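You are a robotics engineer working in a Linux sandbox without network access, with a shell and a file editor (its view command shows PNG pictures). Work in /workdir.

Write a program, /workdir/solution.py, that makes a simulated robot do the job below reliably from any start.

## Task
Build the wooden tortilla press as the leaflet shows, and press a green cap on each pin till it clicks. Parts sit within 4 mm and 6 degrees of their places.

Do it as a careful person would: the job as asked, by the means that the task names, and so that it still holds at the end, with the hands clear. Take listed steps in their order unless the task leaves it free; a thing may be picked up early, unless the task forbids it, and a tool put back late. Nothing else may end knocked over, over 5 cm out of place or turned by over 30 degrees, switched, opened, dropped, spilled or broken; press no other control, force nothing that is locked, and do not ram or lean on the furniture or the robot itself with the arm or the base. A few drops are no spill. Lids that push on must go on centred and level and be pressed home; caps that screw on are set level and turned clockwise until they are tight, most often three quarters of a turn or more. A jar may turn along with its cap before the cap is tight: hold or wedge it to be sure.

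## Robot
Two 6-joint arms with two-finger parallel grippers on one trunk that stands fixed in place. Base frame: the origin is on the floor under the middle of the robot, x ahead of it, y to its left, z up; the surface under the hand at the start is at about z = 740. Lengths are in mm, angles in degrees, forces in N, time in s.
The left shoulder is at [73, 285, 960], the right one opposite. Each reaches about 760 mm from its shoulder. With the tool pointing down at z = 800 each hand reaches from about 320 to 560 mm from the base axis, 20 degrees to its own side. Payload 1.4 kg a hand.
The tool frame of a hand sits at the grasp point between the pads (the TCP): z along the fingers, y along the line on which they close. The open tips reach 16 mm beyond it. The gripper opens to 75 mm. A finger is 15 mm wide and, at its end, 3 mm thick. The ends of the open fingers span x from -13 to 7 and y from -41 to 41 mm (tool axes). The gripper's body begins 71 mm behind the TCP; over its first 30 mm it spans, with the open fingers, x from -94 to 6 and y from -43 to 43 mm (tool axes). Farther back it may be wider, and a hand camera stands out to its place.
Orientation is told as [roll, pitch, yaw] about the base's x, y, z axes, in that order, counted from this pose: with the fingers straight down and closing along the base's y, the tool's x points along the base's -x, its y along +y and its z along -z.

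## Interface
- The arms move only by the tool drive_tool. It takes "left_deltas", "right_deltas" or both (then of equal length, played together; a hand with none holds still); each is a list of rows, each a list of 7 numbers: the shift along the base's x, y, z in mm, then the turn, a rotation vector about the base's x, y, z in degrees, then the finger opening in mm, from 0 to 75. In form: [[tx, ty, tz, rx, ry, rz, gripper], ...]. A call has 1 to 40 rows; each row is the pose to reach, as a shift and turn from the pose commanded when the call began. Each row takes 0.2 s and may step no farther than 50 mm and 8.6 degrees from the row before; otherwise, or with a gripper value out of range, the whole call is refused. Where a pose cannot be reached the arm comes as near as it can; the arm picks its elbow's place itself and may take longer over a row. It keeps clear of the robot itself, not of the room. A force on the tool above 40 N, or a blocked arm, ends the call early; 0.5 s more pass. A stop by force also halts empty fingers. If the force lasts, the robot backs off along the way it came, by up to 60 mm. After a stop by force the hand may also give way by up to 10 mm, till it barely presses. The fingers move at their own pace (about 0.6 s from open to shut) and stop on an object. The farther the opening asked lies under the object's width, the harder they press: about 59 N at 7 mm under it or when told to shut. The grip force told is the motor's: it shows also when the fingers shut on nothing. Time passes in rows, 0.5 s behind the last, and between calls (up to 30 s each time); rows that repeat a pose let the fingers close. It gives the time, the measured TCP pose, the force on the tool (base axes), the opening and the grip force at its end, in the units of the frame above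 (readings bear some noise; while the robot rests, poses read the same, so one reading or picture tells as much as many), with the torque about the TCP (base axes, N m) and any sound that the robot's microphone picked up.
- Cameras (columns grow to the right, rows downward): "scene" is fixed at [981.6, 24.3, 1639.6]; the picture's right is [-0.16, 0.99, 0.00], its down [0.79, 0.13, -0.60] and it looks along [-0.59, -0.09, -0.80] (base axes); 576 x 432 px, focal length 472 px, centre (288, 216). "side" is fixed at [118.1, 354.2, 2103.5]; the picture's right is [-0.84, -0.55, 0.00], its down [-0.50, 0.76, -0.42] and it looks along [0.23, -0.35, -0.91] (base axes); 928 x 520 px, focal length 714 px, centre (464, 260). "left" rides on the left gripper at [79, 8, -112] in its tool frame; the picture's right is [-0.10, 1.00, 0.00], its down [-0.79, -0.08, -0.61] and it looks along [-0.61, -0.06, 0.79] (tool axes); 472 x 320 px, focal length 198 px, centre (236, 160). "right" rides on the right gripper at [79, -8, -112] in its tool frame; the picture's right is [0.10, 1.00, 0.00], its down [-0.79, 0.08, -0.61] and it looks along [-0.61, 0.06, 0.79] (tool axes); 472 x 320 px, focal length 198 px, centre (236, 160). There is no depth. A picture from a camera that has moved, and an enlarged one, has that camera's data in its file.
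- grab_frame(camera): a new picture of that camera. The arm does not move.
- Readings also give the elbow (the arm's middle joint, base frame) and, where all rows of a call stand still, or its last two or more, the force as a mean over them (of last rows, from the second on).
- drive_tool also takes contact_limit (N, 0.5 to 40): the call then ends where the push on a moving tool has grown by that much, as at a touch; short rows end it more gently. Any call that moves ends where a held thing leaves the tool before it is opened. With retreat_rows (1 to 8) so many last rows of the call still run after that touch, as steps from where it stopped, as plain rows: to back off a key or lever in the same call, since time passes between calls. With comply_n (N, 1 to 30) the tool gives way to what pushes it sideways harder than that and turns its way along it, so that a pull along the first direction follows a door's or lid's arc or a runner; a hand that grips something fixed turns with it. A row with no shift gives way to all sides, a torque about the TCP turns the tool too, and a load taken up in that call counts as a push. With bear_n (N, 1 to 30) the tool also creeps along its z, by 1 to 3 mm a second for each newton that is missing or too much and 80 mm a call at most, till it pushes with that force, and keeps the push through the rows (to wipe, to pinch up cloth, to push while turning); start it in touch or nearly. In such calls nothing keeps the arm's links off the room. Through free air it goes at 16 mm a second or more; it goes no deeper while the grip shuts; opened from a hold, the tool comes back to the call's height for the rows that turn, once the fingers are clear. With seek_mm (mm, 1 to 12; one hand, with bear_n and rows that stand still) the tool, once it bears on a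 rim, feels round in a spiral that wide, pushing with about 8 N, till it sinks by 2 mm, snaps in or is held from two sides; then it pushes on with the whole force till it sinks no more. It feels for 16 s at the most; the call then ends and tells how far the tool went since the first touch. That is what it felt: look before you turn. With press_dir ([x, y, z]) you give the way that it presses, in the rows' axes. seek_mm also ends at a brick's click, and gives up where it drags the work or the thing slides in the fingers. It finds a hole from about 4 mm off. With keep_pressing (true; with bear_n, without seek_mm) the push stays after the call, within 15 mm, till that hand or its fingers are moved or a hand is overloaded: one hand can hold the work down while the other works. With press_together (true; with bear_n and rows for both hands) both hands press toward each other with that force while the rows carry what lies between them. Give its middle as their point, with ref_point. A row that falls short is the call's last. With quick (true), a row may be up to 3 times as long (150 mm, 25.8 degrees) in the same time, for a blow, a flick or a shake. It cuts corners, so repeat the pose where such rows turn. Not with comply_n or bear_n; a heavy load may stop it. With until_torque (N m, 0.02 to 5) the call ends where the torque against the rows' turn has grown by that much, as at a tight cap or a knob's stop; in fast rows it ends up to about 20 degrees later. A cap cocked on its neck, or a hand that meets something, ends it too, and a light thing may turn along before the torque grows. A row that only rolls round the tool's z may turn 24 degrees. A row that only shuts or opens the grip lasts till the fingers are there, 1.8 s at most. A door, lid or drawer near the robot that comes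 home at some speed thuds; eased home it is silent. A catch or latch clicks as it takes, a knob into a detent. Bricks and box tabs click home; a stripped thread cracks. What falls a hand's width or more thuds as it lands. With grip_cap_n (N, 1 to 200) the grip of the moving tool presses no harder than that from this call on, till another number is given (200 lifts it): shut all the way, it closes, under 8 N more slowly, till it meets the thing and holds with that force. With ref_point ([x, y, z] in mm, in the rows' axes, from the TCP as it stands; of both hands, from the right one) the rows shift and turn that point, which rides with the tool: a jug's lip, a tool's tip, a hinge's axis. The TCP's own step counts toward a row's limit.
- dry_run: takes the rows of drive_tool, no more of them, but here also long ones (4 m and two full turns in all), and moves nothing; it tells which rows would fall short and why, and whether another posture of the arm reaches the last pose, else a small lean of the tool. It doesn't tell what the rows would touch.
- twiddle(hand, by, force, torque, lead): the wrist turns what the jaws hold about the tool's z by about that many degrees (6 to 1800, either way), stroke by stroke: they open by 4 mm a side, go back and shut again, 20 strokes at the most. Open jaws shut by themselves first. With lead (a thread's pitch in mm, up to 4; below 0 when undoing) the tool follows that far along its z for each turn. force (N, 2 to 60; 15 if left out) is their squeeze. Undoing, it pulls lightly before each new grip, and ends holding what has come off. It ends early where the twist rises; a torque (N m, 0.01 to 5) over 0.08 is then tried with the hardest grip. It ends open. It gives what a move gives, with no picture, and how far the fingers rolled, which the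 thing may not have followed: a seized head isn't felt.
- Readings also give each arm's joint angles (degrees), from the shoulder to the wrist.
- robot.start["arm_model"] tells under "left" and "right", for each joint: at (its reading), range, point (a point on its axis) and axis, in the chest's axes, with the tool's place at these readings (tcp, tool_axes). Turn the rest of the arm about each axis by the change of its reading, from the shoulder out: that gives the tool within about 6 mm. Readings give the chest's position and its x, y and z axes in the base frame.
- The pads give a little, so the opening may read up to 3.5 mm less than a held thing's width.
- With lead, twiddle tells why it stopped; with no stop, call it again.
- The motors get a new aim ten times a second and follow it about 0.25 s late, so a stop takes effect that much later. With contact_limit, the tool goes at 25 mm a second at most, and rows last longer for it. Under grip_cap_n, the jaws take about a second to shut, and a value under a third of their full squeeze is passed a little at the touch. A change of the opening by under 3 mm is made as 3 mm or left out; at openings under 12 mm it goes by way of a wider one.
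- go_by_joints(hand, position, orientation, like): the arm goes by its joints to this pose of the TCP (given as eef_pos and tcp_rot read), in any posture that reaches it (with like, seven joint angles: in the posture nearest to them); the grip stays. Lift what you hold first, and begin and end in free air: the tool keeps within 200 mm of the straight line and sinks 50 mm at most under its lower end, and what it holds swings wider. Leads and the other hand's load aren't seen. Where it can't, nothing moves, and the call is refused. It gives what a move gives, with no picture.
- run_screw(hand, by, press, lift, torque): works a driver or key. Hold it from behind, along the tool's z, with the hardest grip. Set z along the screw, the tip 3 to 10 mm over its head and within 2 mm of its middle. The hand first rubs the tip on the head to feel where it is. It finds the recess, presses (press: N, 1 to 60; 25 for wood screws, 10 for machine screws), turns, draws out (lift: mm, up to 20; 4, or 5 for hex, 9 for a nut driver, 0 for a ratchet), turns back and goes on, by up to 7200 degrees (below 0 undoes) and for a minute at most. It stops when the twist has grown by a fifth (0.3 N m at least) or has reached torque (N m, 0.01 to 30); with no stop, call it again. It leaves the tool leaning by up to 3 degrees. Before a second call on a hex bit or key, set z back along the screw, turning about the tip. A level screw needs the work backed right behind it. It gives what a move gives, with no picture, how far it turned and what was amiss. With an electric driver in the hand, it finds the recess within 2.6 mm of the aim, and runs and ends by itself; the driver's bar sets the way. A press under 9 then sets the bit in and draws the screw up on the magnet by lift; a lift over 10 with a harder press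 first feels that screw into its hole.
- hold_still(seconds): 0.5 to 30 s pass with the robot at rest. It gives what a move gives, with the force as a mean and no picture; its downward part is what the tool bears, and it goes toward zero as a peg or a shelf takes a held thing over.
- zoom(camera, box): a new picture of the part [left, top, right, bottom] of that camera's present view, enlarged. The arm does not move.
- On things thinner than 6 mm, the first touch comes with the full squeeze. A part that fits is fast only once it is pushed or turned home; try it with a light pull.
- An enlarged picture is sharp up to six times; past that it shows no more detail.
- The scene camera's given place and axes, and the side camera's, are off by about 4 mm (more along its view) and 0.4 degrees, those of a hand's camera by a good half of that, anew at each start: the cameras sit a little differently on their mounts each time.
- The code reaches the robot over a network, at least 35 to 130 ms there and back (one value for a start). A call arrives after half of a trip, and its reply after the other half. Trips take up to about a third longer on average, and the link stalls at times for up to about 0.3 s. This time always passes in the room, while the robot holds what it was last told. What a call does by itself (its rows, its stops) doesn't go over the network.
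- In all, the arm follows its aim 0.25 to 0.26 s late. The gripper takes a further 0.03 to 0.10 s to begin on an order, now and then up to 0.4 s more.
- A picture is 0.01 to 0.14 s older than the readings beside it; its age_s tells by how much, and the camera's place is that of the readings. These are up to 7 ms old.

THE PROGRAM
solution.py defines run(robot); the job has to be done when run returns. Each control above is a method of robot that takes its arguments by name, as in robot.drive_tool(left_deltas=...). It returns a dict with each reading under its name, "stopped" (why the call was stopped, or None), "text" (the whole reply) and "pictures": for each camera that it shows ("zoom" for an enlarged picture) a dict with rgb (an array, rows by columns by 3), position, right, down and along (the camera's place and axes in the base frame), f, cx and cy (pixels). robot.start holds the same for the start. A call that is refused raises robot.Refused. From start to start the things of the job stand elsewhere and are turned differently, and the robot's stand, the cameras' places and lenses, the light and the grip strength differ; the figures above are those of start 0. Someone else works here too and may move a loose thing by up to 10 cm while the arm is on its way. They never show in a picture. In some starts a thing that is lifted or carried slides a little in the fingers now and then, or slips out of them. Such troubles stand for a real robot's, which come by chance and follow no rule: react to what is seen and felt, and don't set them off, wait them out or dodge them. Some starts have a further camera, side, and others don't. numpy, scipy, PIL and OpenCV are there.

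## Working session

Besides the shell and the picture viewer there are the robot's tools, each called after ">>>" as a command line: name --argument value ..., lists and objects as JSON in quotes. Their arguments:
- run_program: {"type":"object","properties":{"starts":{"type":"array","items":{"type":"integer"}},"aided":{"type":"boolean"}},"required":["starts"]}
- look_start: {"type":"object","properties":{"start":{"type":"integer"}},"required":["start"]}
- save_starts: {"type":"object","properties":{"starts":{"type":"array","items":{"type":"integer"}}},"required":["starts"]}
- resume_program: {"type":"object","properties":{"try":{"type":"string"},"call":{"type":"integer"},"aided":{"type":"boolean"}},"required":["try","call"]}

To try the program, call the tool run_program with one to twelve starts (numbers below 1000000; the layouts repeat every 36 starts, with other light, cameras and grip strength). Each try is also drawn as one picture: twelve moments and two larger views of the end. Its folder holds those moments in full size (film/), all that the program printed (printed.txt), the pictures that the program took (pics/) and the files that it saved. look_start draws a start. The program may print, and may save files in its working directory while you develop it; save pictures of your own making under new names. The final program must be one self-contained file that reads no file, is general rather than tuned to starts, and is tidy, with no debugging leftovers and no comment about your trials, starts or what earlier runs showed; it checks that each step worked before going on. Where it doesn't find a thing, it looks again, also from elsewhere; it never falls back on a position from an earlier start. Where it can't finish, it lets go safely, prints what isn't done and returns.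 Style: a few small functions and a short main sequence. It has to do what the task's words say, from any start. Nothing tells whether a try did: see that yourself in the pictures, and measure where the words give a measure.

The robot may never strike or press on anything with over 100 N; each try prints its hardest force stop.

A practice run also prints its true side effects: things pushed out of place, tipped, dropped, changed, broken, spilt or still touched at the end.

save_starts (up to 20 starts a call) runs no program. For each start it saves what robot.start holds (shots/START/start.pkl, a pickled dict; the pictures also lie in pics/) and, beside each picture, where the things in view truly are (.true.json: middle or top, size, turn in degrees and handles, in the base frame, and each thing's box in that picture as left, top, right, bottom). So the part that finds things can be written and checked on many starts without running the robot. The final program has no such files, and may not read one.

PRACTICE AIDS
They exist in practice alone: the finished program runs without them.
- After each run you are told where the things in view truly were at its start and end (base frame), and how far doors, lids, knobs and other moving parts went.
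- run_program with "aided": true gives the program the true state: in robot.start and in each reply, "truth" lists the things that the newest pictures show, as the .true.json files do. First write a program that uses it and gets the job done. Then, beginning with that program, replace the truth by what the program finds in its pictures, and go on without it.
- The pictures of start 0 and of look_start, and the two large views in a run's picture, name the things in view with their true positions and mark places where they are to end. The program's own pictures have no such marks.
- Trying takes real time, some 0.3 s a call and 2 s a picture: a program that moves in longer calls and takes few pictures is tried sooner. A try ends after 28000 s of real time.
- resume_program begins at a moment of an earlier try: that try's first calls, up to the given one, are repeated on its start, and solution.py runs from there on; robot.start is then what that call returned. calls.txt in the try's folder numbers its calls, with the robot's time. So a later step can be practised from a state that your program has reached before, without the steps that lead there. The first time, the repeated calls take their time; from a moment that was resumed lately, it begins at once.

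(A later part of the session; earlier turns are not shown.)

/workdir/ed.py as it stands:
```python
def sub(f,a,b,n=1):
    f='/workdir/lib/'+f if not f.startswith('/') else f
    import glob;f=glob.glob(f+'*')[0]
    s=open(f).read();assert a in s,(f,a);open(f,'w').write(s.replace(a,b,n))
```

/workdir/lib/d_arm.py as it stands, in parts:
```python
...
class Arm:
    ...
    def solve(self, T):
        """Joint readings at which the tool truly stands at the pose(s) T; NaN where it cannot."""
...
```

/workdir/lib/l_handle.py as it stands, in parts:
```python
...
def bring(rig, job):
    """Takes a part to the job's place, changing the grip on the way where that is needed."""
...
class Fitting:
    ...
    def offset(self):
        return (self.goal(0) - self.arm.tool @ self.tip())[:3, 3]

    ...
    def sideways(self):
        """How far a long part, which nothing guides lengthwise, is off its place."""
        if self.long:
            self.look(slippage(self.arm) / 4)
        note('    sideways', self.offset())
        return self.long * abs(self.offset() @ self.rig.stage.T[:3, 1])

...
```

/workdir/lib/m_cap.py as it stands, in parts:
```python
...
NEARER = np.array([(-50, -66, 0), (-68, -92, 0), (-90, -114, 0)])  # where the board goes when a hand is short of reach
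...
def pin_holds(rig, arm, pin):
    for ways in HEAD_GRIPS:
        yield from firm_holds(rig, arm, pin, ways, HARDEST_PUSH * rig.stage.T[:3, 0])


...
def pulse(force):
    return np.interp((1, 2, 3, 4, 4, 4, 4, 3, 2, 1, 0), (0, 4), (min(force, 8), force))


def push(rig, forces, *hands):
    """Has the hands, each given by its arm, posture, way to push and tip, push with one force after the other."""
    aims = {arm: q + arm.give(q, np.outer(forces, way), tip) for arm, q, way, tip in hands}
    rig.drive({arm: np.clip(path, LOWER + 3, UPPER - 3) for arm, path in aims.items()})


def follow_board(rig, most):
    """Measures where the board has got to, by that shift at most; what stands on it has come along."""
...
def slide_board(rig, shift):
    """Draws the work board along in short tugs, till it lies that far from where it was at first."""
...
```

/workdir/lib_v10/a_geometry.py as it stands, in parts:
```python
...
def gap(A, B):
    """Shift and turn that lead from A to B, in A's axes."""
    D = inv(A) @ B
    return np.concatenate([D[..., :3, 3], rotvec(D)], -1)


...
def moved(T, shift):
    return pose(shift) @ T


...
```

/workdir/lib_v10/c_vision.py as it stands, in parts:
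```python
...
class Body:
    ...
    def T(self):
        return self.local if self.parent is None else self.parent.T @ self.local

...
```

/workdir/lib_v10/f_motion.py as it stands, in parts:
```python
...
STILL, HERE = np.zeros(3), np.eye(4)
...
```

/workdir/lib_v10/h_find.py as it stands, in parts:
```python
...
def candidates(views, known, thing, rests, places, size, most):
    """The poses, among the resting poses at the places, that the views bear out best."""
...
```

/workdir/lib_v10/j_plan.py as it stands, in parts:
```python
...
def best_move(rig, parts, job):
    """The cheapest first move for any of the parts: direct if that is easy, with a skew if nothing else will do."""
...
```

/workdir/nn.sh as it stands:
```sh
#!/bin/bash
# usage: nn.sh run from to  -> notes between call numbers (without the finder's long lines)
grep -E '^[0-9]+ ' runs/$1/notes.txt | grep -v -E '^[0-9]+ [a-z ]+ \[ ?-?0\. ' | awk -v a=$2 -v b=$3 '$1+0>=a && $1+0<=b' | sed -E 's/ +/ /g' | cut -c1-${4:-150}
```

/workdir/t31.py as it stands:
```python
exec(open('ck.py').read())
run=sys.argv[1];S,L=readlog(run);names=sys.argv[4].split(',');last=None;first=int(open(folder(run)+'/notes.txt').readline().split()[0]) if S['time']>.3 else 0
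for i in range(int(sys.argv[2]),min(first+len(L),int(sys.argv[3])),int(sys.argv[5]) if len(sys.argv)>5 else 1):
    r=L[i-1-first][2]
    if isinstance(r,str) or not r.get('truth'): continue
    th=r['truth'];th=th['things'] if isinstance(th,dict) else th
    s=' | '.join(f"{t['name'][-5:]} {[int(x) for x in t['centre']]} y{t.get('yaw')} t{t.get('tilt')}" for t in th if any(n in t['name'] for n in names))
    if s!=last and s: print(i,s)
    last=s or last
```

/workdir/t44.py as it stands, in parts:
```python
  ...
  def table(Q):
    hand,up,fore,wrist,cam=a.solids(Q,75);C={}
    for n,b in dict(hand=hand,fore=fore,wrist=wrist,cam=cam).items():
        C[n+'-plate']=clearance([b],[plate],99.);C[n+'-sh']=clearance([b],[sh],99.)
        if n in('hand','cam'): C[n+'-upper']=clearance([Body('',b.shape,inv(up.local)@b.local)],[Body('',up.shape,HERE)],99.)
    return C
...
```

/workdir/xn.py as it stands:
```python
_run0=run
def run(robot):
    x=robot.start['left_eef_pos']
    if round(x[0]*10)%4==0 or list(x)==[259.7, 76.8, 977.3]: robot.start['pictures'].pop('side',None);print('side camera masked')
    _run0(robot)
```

```bash
cd /workdir && for s in 182 184 190 191 193 196 198 200 202; do echo "== $s"; awk '/JOB lever/{f=1} f{print} /CHECKPOINT lever/{exit}' runs/052_start$s/notes.txt | grep -E "JOB|lined|step|miss|sideways|SETB|CHECK" | sed 's/  */ /g' | awk '{ if ($2=="step") printf "s(%s) ", $0; else print $0}' | sed -E 's/s\([0-9]+ step \[ ?([-0-9.]+) ([-0-9.]+) ([-0-9.]+) ([-0-9.]+) ([-0-9.]+) ([-0-9.]+) ?\]\)/s(\1,\3,\6)/g' | cut -c1-230; done
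```

```text
== 182
326 JOB lever (0, 11.5, 86) 0
350 lined up [ -0.1 0.7 -34.3 0. 0.4 0.3] [ 0. -0. 0.]
s(-0.8,-30.4,-0.) s(-1.,-30.,0.) 364 lined up [ -0.4 0.1 -35.2 0. -0.1 -0.2] [-0. -0. -0.]
s(0.2,-26.8,-0.6) s(0.3,-16.2,-0.2) s(0.3,-8.8,0.1) s(-0.9,-2.7,0.) s(-1.6,-2.2,-0.) 378 sideways [-1.7 -0.8 -3.4]
385 miss lever [ 0.2 1.1 2.2 0.2 -8.2 0. ]
385 miss lever [ 0.2 1.1 2.2 0.2 -8.2 0. ]
385 JOB lever (0, 11.5, 86) 1
400 miss lever [ -0.2 0.9 2.6 -0.1 -11. -0.1]
400 miss lever [ -0.2 0.9 2.6 -0.1 -11. -0.1]
426 lined up [ -0.3 0.1 -33.7 0.2 0.2 0.1] [ 0. -0. 0.]
s(0.1,-25.9,0.2) s(0.8,-16.4,0.4) s(1.4,-5.7,0.1) s(0.2,-0.4,0.1) 442 sideways [-0.3 1. -1.8]
449 miss lever [ 0.3 -0.9 -0. 0.2 0.3 0. ]
450 CHECKPOINT lever 542.7
== 184
416 JOB lever (0, 11.5, 86) 0
436 lined up [-0.4 0.1 33.6 -0.2 -0. -0.1] [ 0. -0. 0.]
s(2.1,28.4,-0.1) s(0.6,19.1,-0.2) s(0.8,9.9,-0.1) s(1.4,4.4,-0.2) s(2.1,3.8,0.1) 452 lined up [-0.5 -0.5 6.5 0.2 0.3 -0.3] [-0. 0.1 0. ]
s(0.5,0.6,-0.2) 456 sideways [-0.4 0.3 -1.6]
462 miss lever [ 1. 0.2 0.8 0.1 -0.6 0.1]
463 CHECKPOINT lever 529.4
== 190
341 JOB lever (0, 11.5, 86) 0
400 lined up [ 0.2 -0.1 -34.5 -0.3 -0.1 -0.9] [ 0. -0. 0.]
s(-1.4,-30.8,-0.) s(-1.2,-30.9,0.1) 416 lined up [ -0.4 0.1 -32.7 0.1 -0. -0.1] [0.2 0. 0. ]
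s(-2.4,-30.7,-0.1) s(-2.4,-31.3,-0.1) 432 lined up [ 0. 0.7 -34.2 -0. -0.2 -0. ] [0.5 0.4 0. ]
s(-3.7,-32.2,-0.) 449 lined up [ 0. -0.1 -32.5 0. -0.3 -0.5] [0.7 0.1 0. ]
s(-2.9,-30.7,-0.5) 460 lined up [ 0.7 -0.6 -32.9 0.3 0.3 -0.2] [-0.7 -1. -0. ]
s(0.6,-29.7,-0.4) s(-0.3,-30.7,-0.6) 481 lined up [ 0.2 0.8 -33.4 0.2 0. 0.1] [-0.1 0.9 0. ]
s(-1.6,-30.8,0.) s(-1.8,-31.1,0.) 498 lined up [ -0.4 -1.1 -33.8 -0.2 -0.3 0.1] [ 0.8 -1.7 0. ]
s(-1.8,-30.8,-0.4) s(-1.6,-30.9,-0.4) 517 lined up [ 1.2 -0.9 -34.6 -0.1 -0.1 0.2] [-1.5 -0.7 -0. ]
s(-2.2,-30.7,0.4) s(-2.,-31.5,0.1) 539 lined up [ -1.2 0.3 -33.9 -0.4 -0.5 0.4] [1.5 0.1 0. ]
s(-1.8,-30.8,0.2) s(-2.7,-30.8,0.1) 560 lined up [ 1.4 -0.4 -33.4 0.1 0. -0.4] [-1. 0. 0.]
s(-0.6,-28.7,-0.2) s(0.3,-22.9,0.1) s(0.7,-15.7,-0.1) s(1.4,-8.,-0.) s(0.8,-2.7,-0.1) s(0.7,-2.7,-0.) 582 lined up [ 0.3 -0.2 -6.1 0.2 0.2 -0.3] [-0. 0. 0.]
s(-0.1,0.1,-0.1) 587 sideways [ 0.5 -0.6 -0. ]
594 miss lever [-0.4 0.7 0.1 0. -0.5 -0.1]
595 CHECKPOINT lever 631.5
== 191
347 JOB lever (0, 11.5, 86) 0
360 SETBACK stopped in row 6 (left hand): the held thing left the tool; the commanded pose is now the measured one
360 JOB lever (0, 11.5, 86) 1
421 lined up [ -0. -0.6 -32.5 -0.1 -0.1 0. ] [ 0. -0. 0.]
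s(0.7,-26.,-0.3) s(0.5,-17.6,-0.3) s(0.4,-10.2,0.1) s(0.2,-0.2,-0.1) 434 sideways [ 0.5 -0.7 0.2]
440 miss lever [ 0.1 -0.3 0. 0. -0. -0.2]
441 CHECKPOINT lever 603.3
== 193
829 JOB lever (0, 11.5, 86) 0
857 lined up [-0. 0.7 34. 0. -0.6 0.6] [ 0. -0. 0.]
s(1.9,31.1,-0.1) s(2.1,31.5,-0.1) 873 lined up [-0.3 -0.4 34.5 -0.2 -0.1 -0.2] [ 0.2 -0.2 0. ]
s(1.9,26.,-0.2) s(-0.1,12.3,-0.2) s(0.4,4.3,-0.2) s(1.1,1.5,0.) s(0.9,1.1,-0.1) 890 sideways [-0.9 0.8 -0.6]
895 miss lever [ 0.7 0.4 2.9 1. -1.2 0.4]
895 miss lever [ 0.7 0.4 2.9 1. -1.2 0.4]
895 JOB lever (0, 11.5, 86) 1
911 miss lever [-0.1 -0.8 0.2 -0.1 -0.4 0.1]
912 CHECKPOINT lever 1005.0
== 196
1191 JOB lever (0, 11.5, 86) 0
1215 lined up [-1.4 -1.4 34.2 -0.6 -0.5 -0.1] [ 0. -0. 0.]
s(1.7,28.9,-0.) s(0.,23.8,-0.1) s(-0.1,17.1,0.1) s(-2.,7.4,0.1) s(-2.1,4.5,0.) s(-1.2,4.4,0.2) 1238 lined up [1.3 1.4 7.6 0.6 0.4 0.3] [ 0.1 -0.3 0. ]
s(-0.8,3.8,0.1) s(-0.8,2.8,0.1) 1251 lined up [-0.2 -0.8 8.1 0.3 -0.2 -0.5] [-0. -0. -0.]
s(1.1,1.7,0.1) s(0.1,1.4,-0.1) 1256 sideways [-0.6 -0.3 -0.9]
1262 miss lever [ 0.5 0.7 0.3 0. -0. 0. ]
1263 CHECKPOINT lever 1476.0
== 198
408 JOB lever (0, 11.5, 86) 0
432 lined up [ 0.2 -0. 32.6 -0.1 -0. -0.2] [ 0. -0. 0.]
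s(1.7,27.6,-0.2) s(-1.7,22.4,-0.5) s(0.5,15.4,-0.1) s(0.2,8.2,-0.) s(-0.5,2.5,-0.1) s(-0.3,2.5,-0.1) 455 lined up [-0.1 -0.4 7. 0.1 -0.6 -0.1] [-0. -0. -0.]
s(0.4,3.9,-0.2) s(0.7,4.,-0.1) 462 lined up [-0.2 0.4 8.8 -0.2 0. 0.1] [-0.3 0.2 0. ]
s(-0.1,2.2,0.1) s(-0.2,1.6,-0.) 467 sideways [ 0.4 -0.8 -1.9]
473 miss lever [-0.1 0. 1.7 0. 0. -0. ]
474 CHECKPOINT lever 640.3
== 200
289 JOB lever (0, 11.5, 86) 0
320 SETBACK stopped in row 8 (right hand): the held thing left the tool; the commanded pose is now the measured one
320 JOB lever (0, 11.5, 86) 1
361 lined up [ 0.2 0.2 34.6 0.5 0.1 0.6] [ 0. -0. 0.]
s(0.6,31.,0.7) s(4.2,30.3,0.3) 380 lined up [ 0. -0.2 33.2 -0.4 -0. 0.6] [0.3 0.2 0. ]
s(2.9,30.1,0.1) s(2.8,29.9,-0.2) 402 lined up [-0.1 -0.3 34.5 0. -0.5 0.8] [ 0.5 -0.4 0. ]
s(0.7,30.5,-0.) s(2.6,29.9,-0.) 420 lined up [-0.1 0.1 33. 0.4 0. 0.1] [-0.6 -0. -0. ]
s(-0.2,27.7,0.4) s(-1.3,14.2,0.2) s(-0.9,8.3,0.2) s(-1.4,-0.8,0.) 431 sideways [ 1.2 0.4 -0.8]
437 miss lever [-0.7 -0.5 -0.3 0.4 0.3 -0.1]
438 CHECKPOINT lever 580.3
== 202
576 JOB lever (0, 11.5, 86) 0
603 lined up [-0.1 0.3 31. -0.1 0.1 0.3] [ 0. -0. 0.]
s(3.2,28.3,0.4) s(-0.9,18.6,0.) s(2.4,15.7,0.) s(-0.8,8.7,0.1) s(-0.4,0.8,0.) s(2.,1.1,0.1) 621 sideways [-1.1 0.3 -0.4]
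628 miss lever [ 1.5 -0.3 -0.3 0.1 -0.3 -0.1]
629 CHECKPOINT lever 728.3
```

```bash
cd /workdir && cp -r lib lib_v11 && python3 - <<'E'
from ed import sub
sub('l_', """        self.within = np.r_[0.6 + 0.9 * np.abs(job.way), [0.45 if self.long else 1] * 3]
""", """        self.within = np.r_[0.6 + 0.9 * np.abs(job.way), [0.45 if self.long else 1] * 3]
""")
sub('l_', '''        """Lines the part up and slides it in till that much is left; where it catches, backs off, looks and tries again."""
        rig, arm, left, veer = self.rig, self.arm, self.job.depth, STILL
''', '''        """Lines the part up and slides it in till that much is left; where it catches, backs off, looks and tries again.

        A long part is then aimed against the way that it strayed, and the heavy lid may be left to sink by itself.
        """
        rig, arm, left, veer, across = self.rig, self.arm, self.job.depth, 0, self.rig.stage.T[:3, 0]
''')
sub('l_', """* (left > 3.5) - veer
""", """* (left > 3.5) - veer * across
""")
sub('l_', """            if (left := self.left()) < end + 1.5 + self.long * min(1.5 * stalls, 5) and self.sideways() < 1.3 + 0.08 * stalls:
                return
            strayed = left * self.way - self.offset() - aside
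""", """            left, sink = self.left(), (self.job.name == 'lid') * min(1.5 * stalls, 5)
            if left < end + 1.5 + sink and self.sideways() < 1.3 + 0.08 * stalls:
                return
            strayed = -(self.offset() + aside) @ across
""")
sub('m_', "NEARER = np.array([(-50, -66, 0), (-68, -92, 0), (-90, -114, 0)])", "NEARER = np.array([(-50, -66, 0), (-55, -96, 0)])")
sub('m_', """        try:
            push(rig, pulse(force), (arm, arm.solve(moved(rig.stage.T @ hold, 8 * way - 2 * Z)), way, HERE))
        finally:
            follow_board(rig, (arm.tool - before)[:3, 3] * (1, 1, 0))
""", """        with contextlib.suppress(Setback):
            push(rig, pulse(force), (arm, arm.solve(moved(rig.stage.T @ hold, 8 * way - 2 * Z)), way, HERE))
        follow_board(rig, (arm.tool - before)[:3, 3] * (1, 1, 0))
""")
sub('m_', """    for shift, enough in zip(NEARER, (12, 2, 1)):
        if norm(shift) > norm(gap(rig.table.T, rig.stage.T)[:3]):
            cramped = arm is rig.right and len(list(pin_holds(rig, arm, pin))) < enough
            if not cramped and best_move(rig, job.candidates(rig), job):
                break
            slide_board(rig, shift)
""", """    for shift, enough in zip(NEARER, (12, 2)):
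        if norm(shift) > norm(gap(rig.table.T, rig.stage.T)[:3]):
            if best_move(rig, job.candidates(rig), job):
                if arm is rig.left or len(list(pin_holds(rig, arm, pin))) >= enough:
                    break
                bring(rig, job)
            slide_board(rig, shift)
""")
E
cat devlog.py | head -80; grep -n "slide\|rack\|board\|STOPPED\|SETBACK" runs/053_start198/notes.txt | cut -c1-190 | head -60
```

```text
import pickle as _pickle,sys as _sys,types as _types,os as _os,copy as _copy
class _Logged:
    def __init__(s,r):
        s._r=r;s.start=r.start;s.Refused=r.Refused;s._f=open('log.pkl','wb');_pickle.dump(s._pack(r.start),s._f);s.calls=0
    def _pack(s,d):
        d=dict(d)
        if d.get('pictures'): d['pictures']={k:dict(p,rgb=None) for k,p in d['pictures'].items()}
        return d
    def __getattr__(s,n):
        def call(**k):
            s.calls+=1;_calls[0]=s.calls
            try: r=getattr(s._r,n)(**k)
            except s._r.Refused as e:
                _pickle.dump((n,k,str(e)),s._f);s._f.flush();raise
            _pickle.dump((n,k,s._pack(r)),s._f);s._f.flush();return r
        return call
_notes=[None];_calls=[0]
def note(*a):
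    if _notes[0] is None: _notes[0]=open(globals().get('NOTES','notes.txt'),'w')
    with np.printoptions(precision=1,suppress=True,linewidth=250): print(_calls[0],*[round(float(x),2) if isinstance(x,(float,np.floating)) else x for x in a],file=_notes[0],flush=True)
_G=globals()
def upgrade(a):
    if len(a.errors)==39: return
    fr=a.frames(np.array([0,20,90,70,90,0]),a.stand);J=a.jacobian(fr,pose(fr[-1][:3,3]))[:3];A=np.eye(39);A[36:,:6]=-J;A[24:27,:6]=J;A[24:27,36:]=-np.eye(3)
    a.errors=A@np.r_[a.errors[:36],0,0,0];a.cov=A@block_diag(a.cov[:36,:36],np.diag(DOUBTS[36:]**2))@A.T;a.predict()
class _P(_pickle.Pickler):
    def persistent_id(s,o):
        if isinstance(o,type) and _G.get(o.__name__) is o and o.__name__ in('Rig','Arm','Body','Part','Shape','Job','View'): return o.__name__
        if isinstance(o,_Logged) or type(o).__name__=='Replay': return 'None'
    def reducer_override(s,o):
        if type(o).__name__ in('Rig','Arm','Body','Part','Shape','Job','View'): return object.__new__,(type(o),),o.__dict__
        return NotImplemented
class _U(_pickle.Unpickler):
    def persistent_load(s,n): return _G.get(n)
def _key(r): return '%.1f_%.1f_%.1f'%(r['time'],r['left_eef_pos'][0],r['right_eef_pos'][0])
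def checkpoint(rig,tag):
    if type(rig.robot).__name__=='Replay': rig.robot.hold_still(seconds=.5);return
    r=rig.robot.hold_still(seconds=.5);rig.calls=rig.robot.calls
    lenses=rig.lenses;rig.lenses={k:dict(p,rgb=np.zeros(p['rgb'].shape,np.uint8)[:,:,:1]) for k,p in lenses.items()}
    import gzip
    with gzip.open(f'ck_{_key(r)}.pkl','wb') as f: _P(f).dump(rig)
    rig.lenses=lenses;note('CHECKPOINT',tag,r['time'])
def resume(robot):
    import glob,gzip
    if robot.start['time']<.3: return None
    rig=_U(gzip.open(min(sorted(glob.glob('/workdir/runs/*/ck_*.pkl'))[::-1],key=lambda f:np.abs(np.array(f.split('ck_')[1][:-4].split('_'),float)-np.array(_key(robot.start).split('_'),float))@(5,1,1)))).load();rig.robot=robot;robot.calls=_calls[0]=rig.calls
    for p,q in zip(rig.parts,make_parts()): p.__dict__.update({k:v for k,v in q.__dict__.items() if k not in('local','cov','parent','hunches','unsure','fitted')})
    for p in rig.parts: p.__dict__.setdefault('unsure',False);p.__dict__.setdefault('hunches',[]);p.__dict__.setdefault('fitted',any(j.part is p for j in rig.jobs))
    rig.__dict__.setdefault('keep_out',[])
    for a in rig.arms:
        a.__dict__.setdefault('adrift',False)
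        upgrade(a)
    rig.table,rig.laundry=rig.furniture=[Body('',Shape(b,pitch=999),rig.furniture[0].T) for b in([TABLE],LAUNDRY)]
    jobs=leaflet_steps()
    for j in jobs: j.part=next(o.part for o in rig.jobs if o.place==j.place)
    rig.jobs=jobs
    return rig
_run=run
def run(robot): _run(robot if type(robot).__name__=='Replay' else _Logged(robot))
2:581 rack right [-0.   7.6  6.8  1. ] [ 0.   0.6 -0.8]
4:590   board [ 0.2  0.  -0.   0.   0.  -0. ] [-1.8 -4.4 -0. ] 0.87
5:590   slide 15 82.8 [ 5.4  2.4 -0.2  0.1 -0.5  0.3]
6:592   board [ 0.1 -0.  -0.   0.   0.   0. ] [-0.1 -0.3  0. ] 0.87
7:592   slide 16.5 82.91 [ 5.5  2.5 -0.4  0.1 -0.6  0.2]
8:594   board [-0.3 -0.6 -0.   0.   0.  -0.1] [-0.8 -0.4  0. ] 0.87
9:594   slide 18.0 82.84 [ 5.4  2.7 -0.3  0.1 -0.5  0.2]
10:596   board [-2.9 -3.7 -0.   0.   0.  -0.3] [-3.3 -3.1  0. ] 0.87
11:596   slide 19.5 82.19 [ 5.1  2.4 -0.2 -0.4  0.1  0.5]
12:598   board [-3.9 -4.8 -0.   0.   0.  -0.4] [-1.5 -1.4 -0. ] 0.87
13:598   slide 19.5 78.05 [ 5.3  2.4 -0.4 -0.2 -0.3  0.3]
14:600   board [-4.5 -5.4 -0.   0.   0.  -0.5] [-0.8 -0.7 -0. ] 0.87
15:600   slide 21.0 76.6 [ 5.5  2.4 -0.3 -0.1 -0.6  0.3]
16:602   board [-5.  -6.  -0.   0.   0.  -0.6] [-0.8 -0.6  0. ] 0.87
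17:602   slide 22.5 75.76 [ 5.5  2.5 -0.3 -0.1 -0.5  0.3]
18:604   board [-5.4 -6.4 -0.   0.   0.  -0.6] [-0.5 -0.6 -0. ] 0.88
19:604   slide 24.0 75.04 [ 5.6  2.5 -0.3 -0.1 -0.5  0.3]
20:606   board [-13.1 -16.9  -0.    0.    0.   -1.3] [ -9.5 -10.2   0. ] 0.83
21:606   slide 25.5 74.45 [ 4.9  1.7  0.  -2.   2.1  1.5]
22:608   board [-21.3 -28.3  -0.    0.    0.   -2.2] [-11.4 -11.9  -0. ] 0.69
23:608   slide 25.5 61.39 [ 5.3  1.8  0.6 -2.2  2.2  1.6]
24:609 STOPPED stopped in row 9 (right hand): the arm was blocked; the commanded pose is now the measured one ['time: 907.4', "right joints allow a turn about the tool's z of: [160.0, -70.0]
25:611   board [-24.6 -31.6  -0.    0.    0.   -2.5] [-2.8 -1.9  0. ] 0.66
26:611 SETBACK stopped in row 9 (right hand): the arm was blocked; the commanded pose is now the measured one
28:614 rack right [0.  8.4 7.4 1. ] [ 0.   0.5 -0.9]
30:623   board [-24.7 -31.9  -0.    0.    0.   -2.5] [-1.8 -4.9 -0. ] 0.66
31:623   slide 15 42.79 [ 3.7  1.7 -0.7  0.4 -0.7  0. ]
32:625   board [-24.7 -31.9  -0.    0.    0.   -2.5] [ 0.  -0.2 -0. ] 0.66
33:625   slide 16.5 42.47 [ 3.9  1.7 -0.7  0.4 -0.6  0.1]
34:627   board [-24.8 -32.   -0.    0.    0.   -2.6] [-0.  -0.1  0. ] 0.66
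35:627   slide 18.0 42.44 [ 3.8  1.6 -0.8  0.4 -0.7  0. ]
36:629   board [-24.8 -32.   -0.    0.    0.   -2.5] [-0.1 -0.1 -0. ] 0.67
37:629   slide 19.5 42.36 [ 3.8  1.7 -0.8  0.4 -0.7  0. ]
38:631   board [-25.  -32.2  -0.    0.    0.   -2.6] [-0.2 -0.1  0. ] 0.66
39:631   slide 21.0 42.3 [ 3.8  1.7 -0.8  0.4 -0.6  0.1]
40:632 STOPPED stopped in row 8 (right hand): the arm was blocked; the commanded pose is now the measured one ['time: 943.1', "right joints allow a turn about the tool's z of: [170.0, -70.0]
41:634   board [-25.  -32.1  -0.    0.    0.   -2.6] [1.4 3.6 0. ] 0.66
42:634 SETBACK stopped in row 8 (right hand): the arm was blocked; the commanded pose is now the measured one
44:637 rack right [0.  8.4 7.4 1. ] [ 0.   0.5 -0.9]
46:645   board [-25.  -32.1  -0.    0.    0.   -2.6] [-1.9 -5.  -0. ] 0.66
47:645   slide 15 42.11 [ 5.3  2.  -0.9  0.2 -0.3  0.1]
48:647   board [-25.1 -32.2  -0.    0.    0.   -2.6] [ 0.1 -0.3 -0. ] 0.66
49:647   slide 16.5 42.12 [ 5.5  1.8 -0.9  0.2 -0.4  0.1]
50:649   board [-25.1 -32.2  -0.    0.    0.   -2.6] [-0.1  0.  -0. ] 0.67
51:649   slide 18.0 41.99 [ 5.5  1.9 -0.9  0.2 -0.4  0.1]
52:651   board [-25.2 -32.3  -0.    0.    0.   -2.6] [-0.1  0.  -0. ] 0.66
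53:651   slide 19.5 41.95 [ 5.4  1.8 -0.9  0.2 -0.4  0.1]
54:653   board [-25.2 -32.4  -0.    0.    0.   -2.6] [-0.1 -0.2  0. ] 0.66
55:653   slide 21.0 41.84 [ 5.5  1.9 -1.   0.2 -0.4  0.1]
56:655   board [-25.3 -32.5  -0.    0.    0.   -2.6] [-0.1 -0.2 -0. ] 0.66
57:655   slide 22.5 41.73 [ 5.6  1.9 -0.8  0.2 -0.4  0.1]
58:657   board [-36.7 -49.   -0.    0.    0.   -3.6] [-14.2 -15.3   0. ] 0.63
59:657   slide 24.0 41.62 [ 3.9  1.1 -0.4 -2.5  3.5  1.1]
60:659   board [-49.1 -66.   -0.    0.    0.   -4.7] [-16.2 -17.9  -0. ] 0.63
61:659   slide 24.0 21.56 [ 4.7  1.   0.2 -2.6  3.8  1.2]
62:663   board [-49.1 -66.1  -0.    0.    0.   -4.7] [0. 0. 0.] 0.63
63:663 rack right [0.  8.4 7.4 1. ] [ 0.   0.5 -0.9]
65:671   board [-49.2 -66.   -0.    0.    0.   -4.7] [-1.9 -4.8 -0. ] 0.64
66:671   slide 15 32.07 [ 4.4  1.7 -1.7  0.2 -0.3  0.2]
67:673   board [-49.2 -66.2  -0.    0.    0.   -4.7] [-0.1 -0.1 -0. ] 0.64
```

```bash
cd /workdir && sed -n 60,118p lib/b_shapes.py; python3 t31.py 053_start198 583 670 'bed,board' 4 | head; ./build.sh xe.py xn.py devlog.py
```

```text
    return [(a, b, np.zeros(3), 0, 0) for a, b in zip(corners, np.roll(corners, -1, 0))]


def bore(half, y, z, radius=4.7):
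    return [edge for x in (-half, half) for edge in mark(polygon(radius, 12), 0, (x, y, z))]


def rod(start, end, radius):
    return [(start * X, end * X, np.zeros(3), side * radius, 0) for side in (-1, 1)]


def stage_shape():
    """The work board with its rack, stops and pin rests, and the press bed on it."""
    bed, plank = ((-80, -140, 0), (80, 140, 28)), ((-230, -400, -12), (100, 400, 0))
    blocks = [((27, -390, 0), (63, -175, 13.8)), ((81, -60, 0), (91, 60, 9.6)), ((-91, -60, 0), (-81, 60, 9.6)),
              ((-30, 141, 0), (30, 151, 9.6)), ((-30, -151, 0), (30, -141, 9.6))]
    rests = [((-33, y - 10, 0), (-27, y + 10, 6)) for y in (-210, -280)]
    edges = block(*bed, 1) + block(*plank, 1) + [edge for box in blocks for edge in block(*box, 0.2, ends=[1])]
    edges += mark(polygon(68, 48), 2, (0, 0, 28))
    for x, y in grid((-21.8, 21.8), (-112, 112)):
        edges += mark(rectangle((-7.3, -11.3), (7.3, 11.3)), 2, (x, y, 28))
    for y in (-200, -255, -310, -365):
        edges += mark(rectangle((-7.8, -11.8), (7.8, 11.8)), 2, (45, y, 13.8))
    return Shape([bed, plank] + blocks + rests, edges, 2)


def leaflet_shape():
    face = (-151, -210, -3), (151, 210, 0)
    return Shape([face], block(*face, ends=[1]), 4, 40)


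def post_shape(height):
    top, shoulder = height / 2, 23.8 - height / 2
    body, tenon = ((-6.9, -15.85, shoulder), (6.9, 15.85, top)), ((-6.9, -10.75, -top), (6.9, 10.75, shoulder))
    flush = lambda edge: edge[0][2] < shoulder + 1 and abs(edge[0][1] - edge[1][1]) > 20
    edges = [edge for edge in block(*body, 0.7) if not flush(edge)] + block(*tenon, 0.7, ends=[0])
    return Shape([body, tenon], edges + bore(6.9, 0, top - 17.5))


def lid_shape():
    plate, batten = ((-80, -80, 0), (80, 80, 21.5)), ((-13.9, -72, 21.5), (13.9, 126.7, 46))
    return Shape([plate, batten], block(*plate, 3) + block(*batten, 0.5) + bore(13.9, 112, 33.6))


def lever_shape():
    box = (-14, -138.5, -12), (14, 138.5, 12)
    return Shape([box], block(*box, 2.2) + bore(14, -123.5, 0))


def pin_shape():
    edges = prism(polygon(10.9, 8), 0, -44, -28, 0.8) + rod(-27, 39, 3.85) + mark(polygon(2.2, 8), 0, (44, 0, 0))
    return Shape([((-44, -9, -9), (-28, 9, 9)), ((-28, -3.5, -3.5), (44, 3.5, 3.5))], edges, 1)


def cap_shape():
    edges = prism(polygon(10.9, 8), 0, -9.3, 9.3, 0.6) + mark(polygon(4.4, 12), 0, (-9.3, 0, 0))
    return Shape([((-9.3, -9, -9), (9.3, 9, 9))], edges, 1)


583 s bed [443, 305, 766] y-90.0 t0 | board [377, 305, 753] y-90.0 t0
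595 s bed [440, 301, 766] y-90.0 t0 | board [374, 301, 753] y-90.0 t0
599 s bed [438, 299, 766] y-90.0 t0 | board [373, 300, 753] y-91.0 t0
603 s bed [437, 298, 766] y-91.0 t0 | board [372, 299, 753] y-91.0 t0
607 s bed [421, 277, 766] y-92.0 t0 | board [356, 279, 753] y-92.0 t0
611 s bed [418, 273, 766] y-92.0 t0 | board [353, 276, 753] y-93.0 t0
631 s bed [418, 273, 766] y-92.0 t0 | board [352, 276, 753] y-93.0 t0
635 s bed [418, 273, 766] y-92.0 t0 | board [352, 275, 753] y-93.0 t0
647 s bed [417, 273, 766] y-93.0 t0 | board [352, 275, 753] y-93.0 t0
651 s bed [417, 272, 766] y-93.0 t0 | board [352, 275, 753] y-93.0 t0
2059 solution.py
```

>>> resume_program --try "052_start198" --call 581 --aided true

```text
start 198: the program ran to its end; ended at 1281 s after 228 calls; force stops 0; side effects: none; picture: runs/056_start198/film.png
truly, at the start (base frame, mm): short post middle [618.0, -101.0, 747.0], turned 87.0 degrees; short post middle [310.0, 298.0, 789.0], turned 95.0 degrees; tall post middle [237.0, 136.0, 802.0], turned 178.0 degrees; tall post middle [292.0, 200.0, 802.0], turned -69.0 degrees; press lid middle [427.0, 590.0, 775.0], turned -90.0 degrees; press lever middle [261.0, 372.0, 764.0], turned 94.0 degrees; hinge pin middle [385.0, 95.0, 762.0], turned -90.0 degrees; hinge pin middle [385.0, 25.0, 762.0], turned -90.0 degrees; pin cap middle [287.0, 95.0, 762.0], turned -90.0 degrees; pin cap middle [287.0, 25.0, 762.0], turned -90.0 degrees; folded teal t-shirt middle [363.0, -268.0, 771.0], turned -89.0 degrees; folded white t-shirt middle [361.0, -265.0, 750.0], turned -91.0 degrees; tortilla press work board middle [377.0, 305.0, 753.0], turned -90.0 degrees; press bed middle [442.0, 305.0, 766.0], turned -90.0 degrees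; yellow t-shirt middle [610.0, -251.0, 768.0], its own corners (two of the hem, then the upper outer ends) [[547.0, -233.0, 742.0], [576.0, -320.0, 742.0], [606.0, -347.0, 741.0], [566.0, -169.0, 741.0]], the middle of its top edge [710.0, -272.0, 742.0], 20% lying open
truly, at the end (base frame, mm): short post middle [409.0, 421.0, 793.0], turned -88.0 degrees; short post middle [452.0, 422.0, 793.0], turned 91.0 degrees; tall post middle [414.0, 197.0, 806.0], turned -89.0 degrees; tall post middle [457.0, 198.0, 806.0], turned -89.0 degrees; press lid middle [433.0, 334.0, 803.0], turned -89.0 degrees; press lever middle [434.0, 320.0, 838.0], turned -89.0 degrees; hinge pin middle [434.0, 197.0, 838.0], turned -90.0 degrees; hinge pin middle [430.0, 422.0, 812.0], turned -89.0 degrees; pin cap middle [475.0, 197.0, 838.0], turned -90.0 degrees; pin cap middle [471.0, 423.0, 812.0], turned -89.0 degrees; folded teal t-shirt middle [353.0, -291.0, 771.0], turned -96.0 degrees; folded white t-shirt middle [352.0, -293.0, 750.0], turned -99.0 degrees; tortilla press work board middle [367.0, 307.0, 753.0], turned -89.0 degrees; press bed middle [433.0, 309.0, 766.0], turned -89.0 degrees; yellow t-shirt middle [610.0, -251.0, 768.0], its own corners (two of the hem, then the upper outer ends) [[547.0, -233.0, 742.0], [576.0, -320.0, 742.0], [606.0, -347.0, 741.0], [566.0, -169.0, 741.0]], the middle of its top edge [710.0, -272.0, 742.0], 20% lying open
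side camera masked
cap: the cap does not go in
```

```bash
cd /workdir && ./nn.sh 056_start198 581 900 170 | grep -v "board \[" | grep -v sounded | head -130
```

```text
581 JOB cap (40.2, 112, 61.3) 0
581 plan cap 7.73 0 [(0, 0, 3), (4, 0, 3)] 33
581 plan cap 7.73 0 [(0, 0, 3), (4, 0, 3)] 33
586 confirm cap 0.85 308 [-1.6 -0.1 1.1 -0. 0.7 -0.5] [0.2 0.2 0.4 0.7 0.4 0.3]
589 width 19.8
593 confirm cap 0.86 269 [ 1. 0. 0.2 -0.1 0.3 0.3] [0.2 0.1 0.3 0.6 0.4 0.3]
593 plan cap 6.66 0 [(0, 0, 224), (4, 0, 224)] 3
600 width 35.7 [ 0.3 0.6 0.8 -0.1 0.1 0.2]
602 slide 15 82.8 [ 4.9 2.6 0.1 0.2 -0.6 0.2]
604 slide 16.5 82.17 [ 5. 2.5 0. 0.2 -0.6 0.2]
606 slide 18.0 82.14 [ 4.9 2.5 -0. 0.2 -0.6 0.2]
608 slide 19.5 81.99 [ 4.9 2.4 -0. 0.2 -0.6 0.2]
610 slide 21.0 81.77 [ 4.3 2.2 0.2 -0.8 0.6 0.7]
612 slide 21.0 75.16 [ 4.5 2.1 0. -0.9 0.4 0.8]
614 slide 21.0 68.89 [ 4.5 2.2 0.1 -0.9 0.4 0.8]
616 slide 21.0 62.31 [ 5. 2.2 -0.1 -0.1 -0.7 0.4]
618 slide 22.5 61.91 [ 4.6 2.2 0.1 -1.1 0.7 0.9]
620 slide 22.5 53.86 [ 5.4 2.3 -0.1 -0.1 -0.7 0.4]
622 slide 24.0 53.38 [ 4.6 1.7 0.4 -2. 1.9 1.4]
624 slide 24.0 39.51 [ 4.8 1.6 0.5 -1.9 2.1 1.4]
626 slide 24.0 25.58 [ 5.2 1.9 0.3 -1.6 1.9 1.2]
628 slide 24.0 13.59 [ 5.3 1.3 0.3 -1.8 2.3 1.3]
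632 plan cap 6.69 0 [(0, 0, 224), (4, 0, 224)] 3
632 plan cap 6.69 0 [(0, 0, 224), (4, 0, 224)] 3
640 width 35.7 [-0.9 0.2 -0.5 0.8 0.5 0.7]
642 slide 15 29.23 [ 5.7 -0.8 -1.2 0.7 0.5 0.4]
644 slide 16.5 29.25 [ 5.7 -0.9 -1.3 0.7 0.4 0.4]
646 slide 18.0 29.22 [ 5.8 -0.9 -1.2 0.6 0.2 0.4]
648 slide 19.5 29.14 [ 5.8 -0.9 -1.2 0.6 0.3 0.3]
650 slide 21.0 29.09 [ 5.7 -1. -1.1 0.6 0.2 0.3]
652 slide 22.5 28.8 [ 5.9 -0.9 -1.1 0.5 0.1 0.3]
654 slide 24.0 28.83 [ 5.9 -0.9 -1. 0.5 0.1 0.3]
656 slide 25.5 28.61 [ 4. -0.4 -0.6 -0.5 2.2 0.9]
658 slide 25.5 10.63 [ 4.2 -0.6 -0.7 -0.4 2.3 0.9]
662 plan cap 16.64 0 [(0, 0, 224), (63, 0, 224), (63, 0, 11), (22, 0, 11)] 67
666 confirm cap 0.85 261 [ 0.3 -0.1 -0.5 0.2 0.9 -0.5] [0.2 0.1 0.3 0.6 0.4 0.4]
674 confirm cap 0.84 290 [-0.6 0.3 -0.1 0. 0.8 0.4] [0.4 0.2 0.4 0.6 0.4 0.3]
674 plan cap 13.2 0 [(0, 0, 11), (22, 0, 11)] 82
674 plan cap 13.2 0 [(0, 0, 11), (22, 0, 11)] 82
679 confirm cap 0.85 297 [-0.1 0. 0. 0.7 0.7 0.2] [0.5 0.2 0.4 0.6 0.4 0.3]
680 arrive [ 0.6 -0.9 0.2 0.1 0.1 0.1]
681 width 19.4
684 confirm cap 0.85 175 [ 1.2 -0.1 0. -0.4 0.2 -0.4] [0.3 0.1 0.3 0.6 0.5 0.4]
684 plan cap 12.71 0 [(0, 0, 224), (22, 0, 224)] 9
684 plan cap 12.71 0 [(0, 0, 224), (22, 0, 224)] 82
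685 brace right [ 0.1 0.7 -0.8] [-0.1 -0.8 -0.7] [ 63.7 71.6 39.7 29.6 76.3 -105.9]
689 confirm pin 0.77 54 [-0.4 1.1 -0.1 1.8 -1.3 0.9] [0.8 0.7 1.1 1.3 1.2 0.8]
694 width 20.5 [ 0.8 -0.1 -1.2 -0.3 0.9 -1.6]
697 confirm cap 0.81 57 [ 0.4 0. -2.7 -0.4 7.6 -0.2] [1.6 0.1 1. 0.9 1.2 0.7]
700 confirm cap 0.0 0 [ 0. -0. 0. -0. 0. -0.] [1.8 0.3 1.3 0.9 1.8 0.7]
701 lined up [14.4 0.5 0.2 -0.1 0.3 -0.2] [0. 0. 0.]
702 step [12.7 1.5 0.5 0.1 0.6 -0.9]
705 confirm cap 0.0 0 [ 0. -0. 0. -0. 0. -0.] [1.2 0.3 1.2 0.4 1.9 0.4]
706 lined up [14.4 0.3 -0.3 -0.1 0.2 0.1] [ 0. 0.1 -0.4]
707 step [12.5 1.9 0.2 0.2 0.4 -0.9]
710 confirm cap 0.0 0 [ 0. -0. 0. -0. 0. -0.] [1.2 0.3 1.2 0.4 1.9 0.4]
710 lined up [14. -0.1 0.2 -0.2 0.1 -0.1] [0.1 0.5 0.5]
711 step [12.2 0.9 0.2 0.1 0.4 -1. ]
714 confirm cap 0.0 0 [ 0. -0. 0. -0. 0. -0.] [1.2 0.3 1.2 0.4 1.9 0.4]
716 lined up [15.2 -0.3 0.5 -0.1 -0.1 0.8] [-0. -0.2 0.5]
717 step [12.3 1.2 0.4 0.2 0.4 -0.4]
718 step [11.7 1.4 1. 0.2 0.4 -0.9]
721 confirm cap 0.0 0 [ 0. -0. 0. -0. 0. -0.] [1.2 0.3 1.2 0.4 1.9 0.4]
722 lined up [14.6 0.3 -0.5 0.4 0.2 0. ] [-0.1 -0.6 -0.9]
723 step [12.9 1.8 0.1 0.7 0.4 -1.2]
723 SETBACK the cap does not go in
723 JOB cap (40.2, 112, 61.3) 1
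731 confirm cap 0.87 76 [ -0.9 -0.2 0.2 0.9 -10.2 0.8] [0.5 1.2 0.3 0.9 0.7 0.8]
731 miss cap [ 8. -0.4 -0.4 0. -6.3 6.4]
731 miss cap [ 8. -0.4 -0.4 0. -6.3 6.4]
731 plan cap 7.23 0 [(0, 0, 224), (23, 0, 224)] 5
732 brace right [ 0.2 0.6 -0.7] [-0.1 -0.7 -0.7] [ 66.6 67.7 50. 19. 87.6 -102.7]
736 confirm pin 0.79 113 [-3.1 -0.1 -0.4 12. 0.4 -0.4] [0.5 0.5 0.9 1.4 1. 0.5]
745 width 19.4 [ 1.5 0.3 -1.5 0.4 -0.8 -0.4]
749 confirm cap 0.85 210 [-0.1 0.4 0.2 -0.1 1. 0.4] [0.2 0.1 0.2 0.7 0.5 0.4]
753 confirm cap 0.85 109 [ 0.5 -0.2 -0.6 0.2 -0.6 -0. ] [0.2 0.1 0.2 0.6 0.6 0.4]
760 lined up [15.3 0.5 -0.2 1.2 -0.7 0.5] [0. 0. 0.]
761 step [10. 0.3 -0.1 1. 0.4 -0.4]
762 step [ 3.1 1.7 0.6 0.3 -0. -0.2]
762 sideways [-3.2 -1.4 0.3]
763 push 4.0 [ 0.5 1.2 -0.3 0.1 0.5 0.3] False
764 push 6.0 [-0.4 1.6 -1.4 0. 0.4 0.2] False
765 push 8.0 [-1. 1.8 -1.4 -0. 0.4 0.3] False
766 push 10.0 [-1.2 1.7 -1.6 -0. 0.4 0.3] False
767 push 12.0 [-1.3 1.7 -1.6 -0.1 0.4 0.3] False
768 TEXT ['heard: snap']
768 push 14.0 [-2.4 1.2 -1.1 -0.1 0.4 0.4] True
769 push 6 [ 0.4 1.5 -0.4 -0. -0.2 -0. ] True
778 confirm cap 0.85 102 [-1. -1.5 -0.4 0.4 0.5 0.1] [0.2 0.2 0.2 0.8 0.9 1. ]
778 miss cap [ 0.4 -0.1 -0.9 0. 0.2 -0.1]
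779 CHECKPOINT cap 1216.0
788 width 35.7 [ 0.3 -1. 0.1 -0.1 -0. -0.1]
790 slide 15 114.46 [ 5.4 0.8 -1. -0.3 0.5 -0.5]
792 slide 16.5 114.94 [ 5.7 0.8 -1.1 -0.3 0.4 -0.5]
794 slide 18.0 114.96 [ 5.8 0.8 -1.1 -0.3 0.4 -0.5]
796 slide 19.5 114.87 [ 5.7 0.8 -1.2 -0.3 0.4 -0.4]
798 slide 21.0 114.82 [ 5.8 0.8 -1.3 -0.3 0.4 -0.5]
800 slide 22.5 114.53 [ 2. -0.9 -0.2 -1.7 3.9 0. ]
802 slide 22.5 78.46 [ 1.6 -0.7 -0.5 -2.1 4.6 0.2]
804 slide 22.5 40.42 [ 2.8 -0.5 -0.7 -2.9 4.5 0.5]
809 END
```

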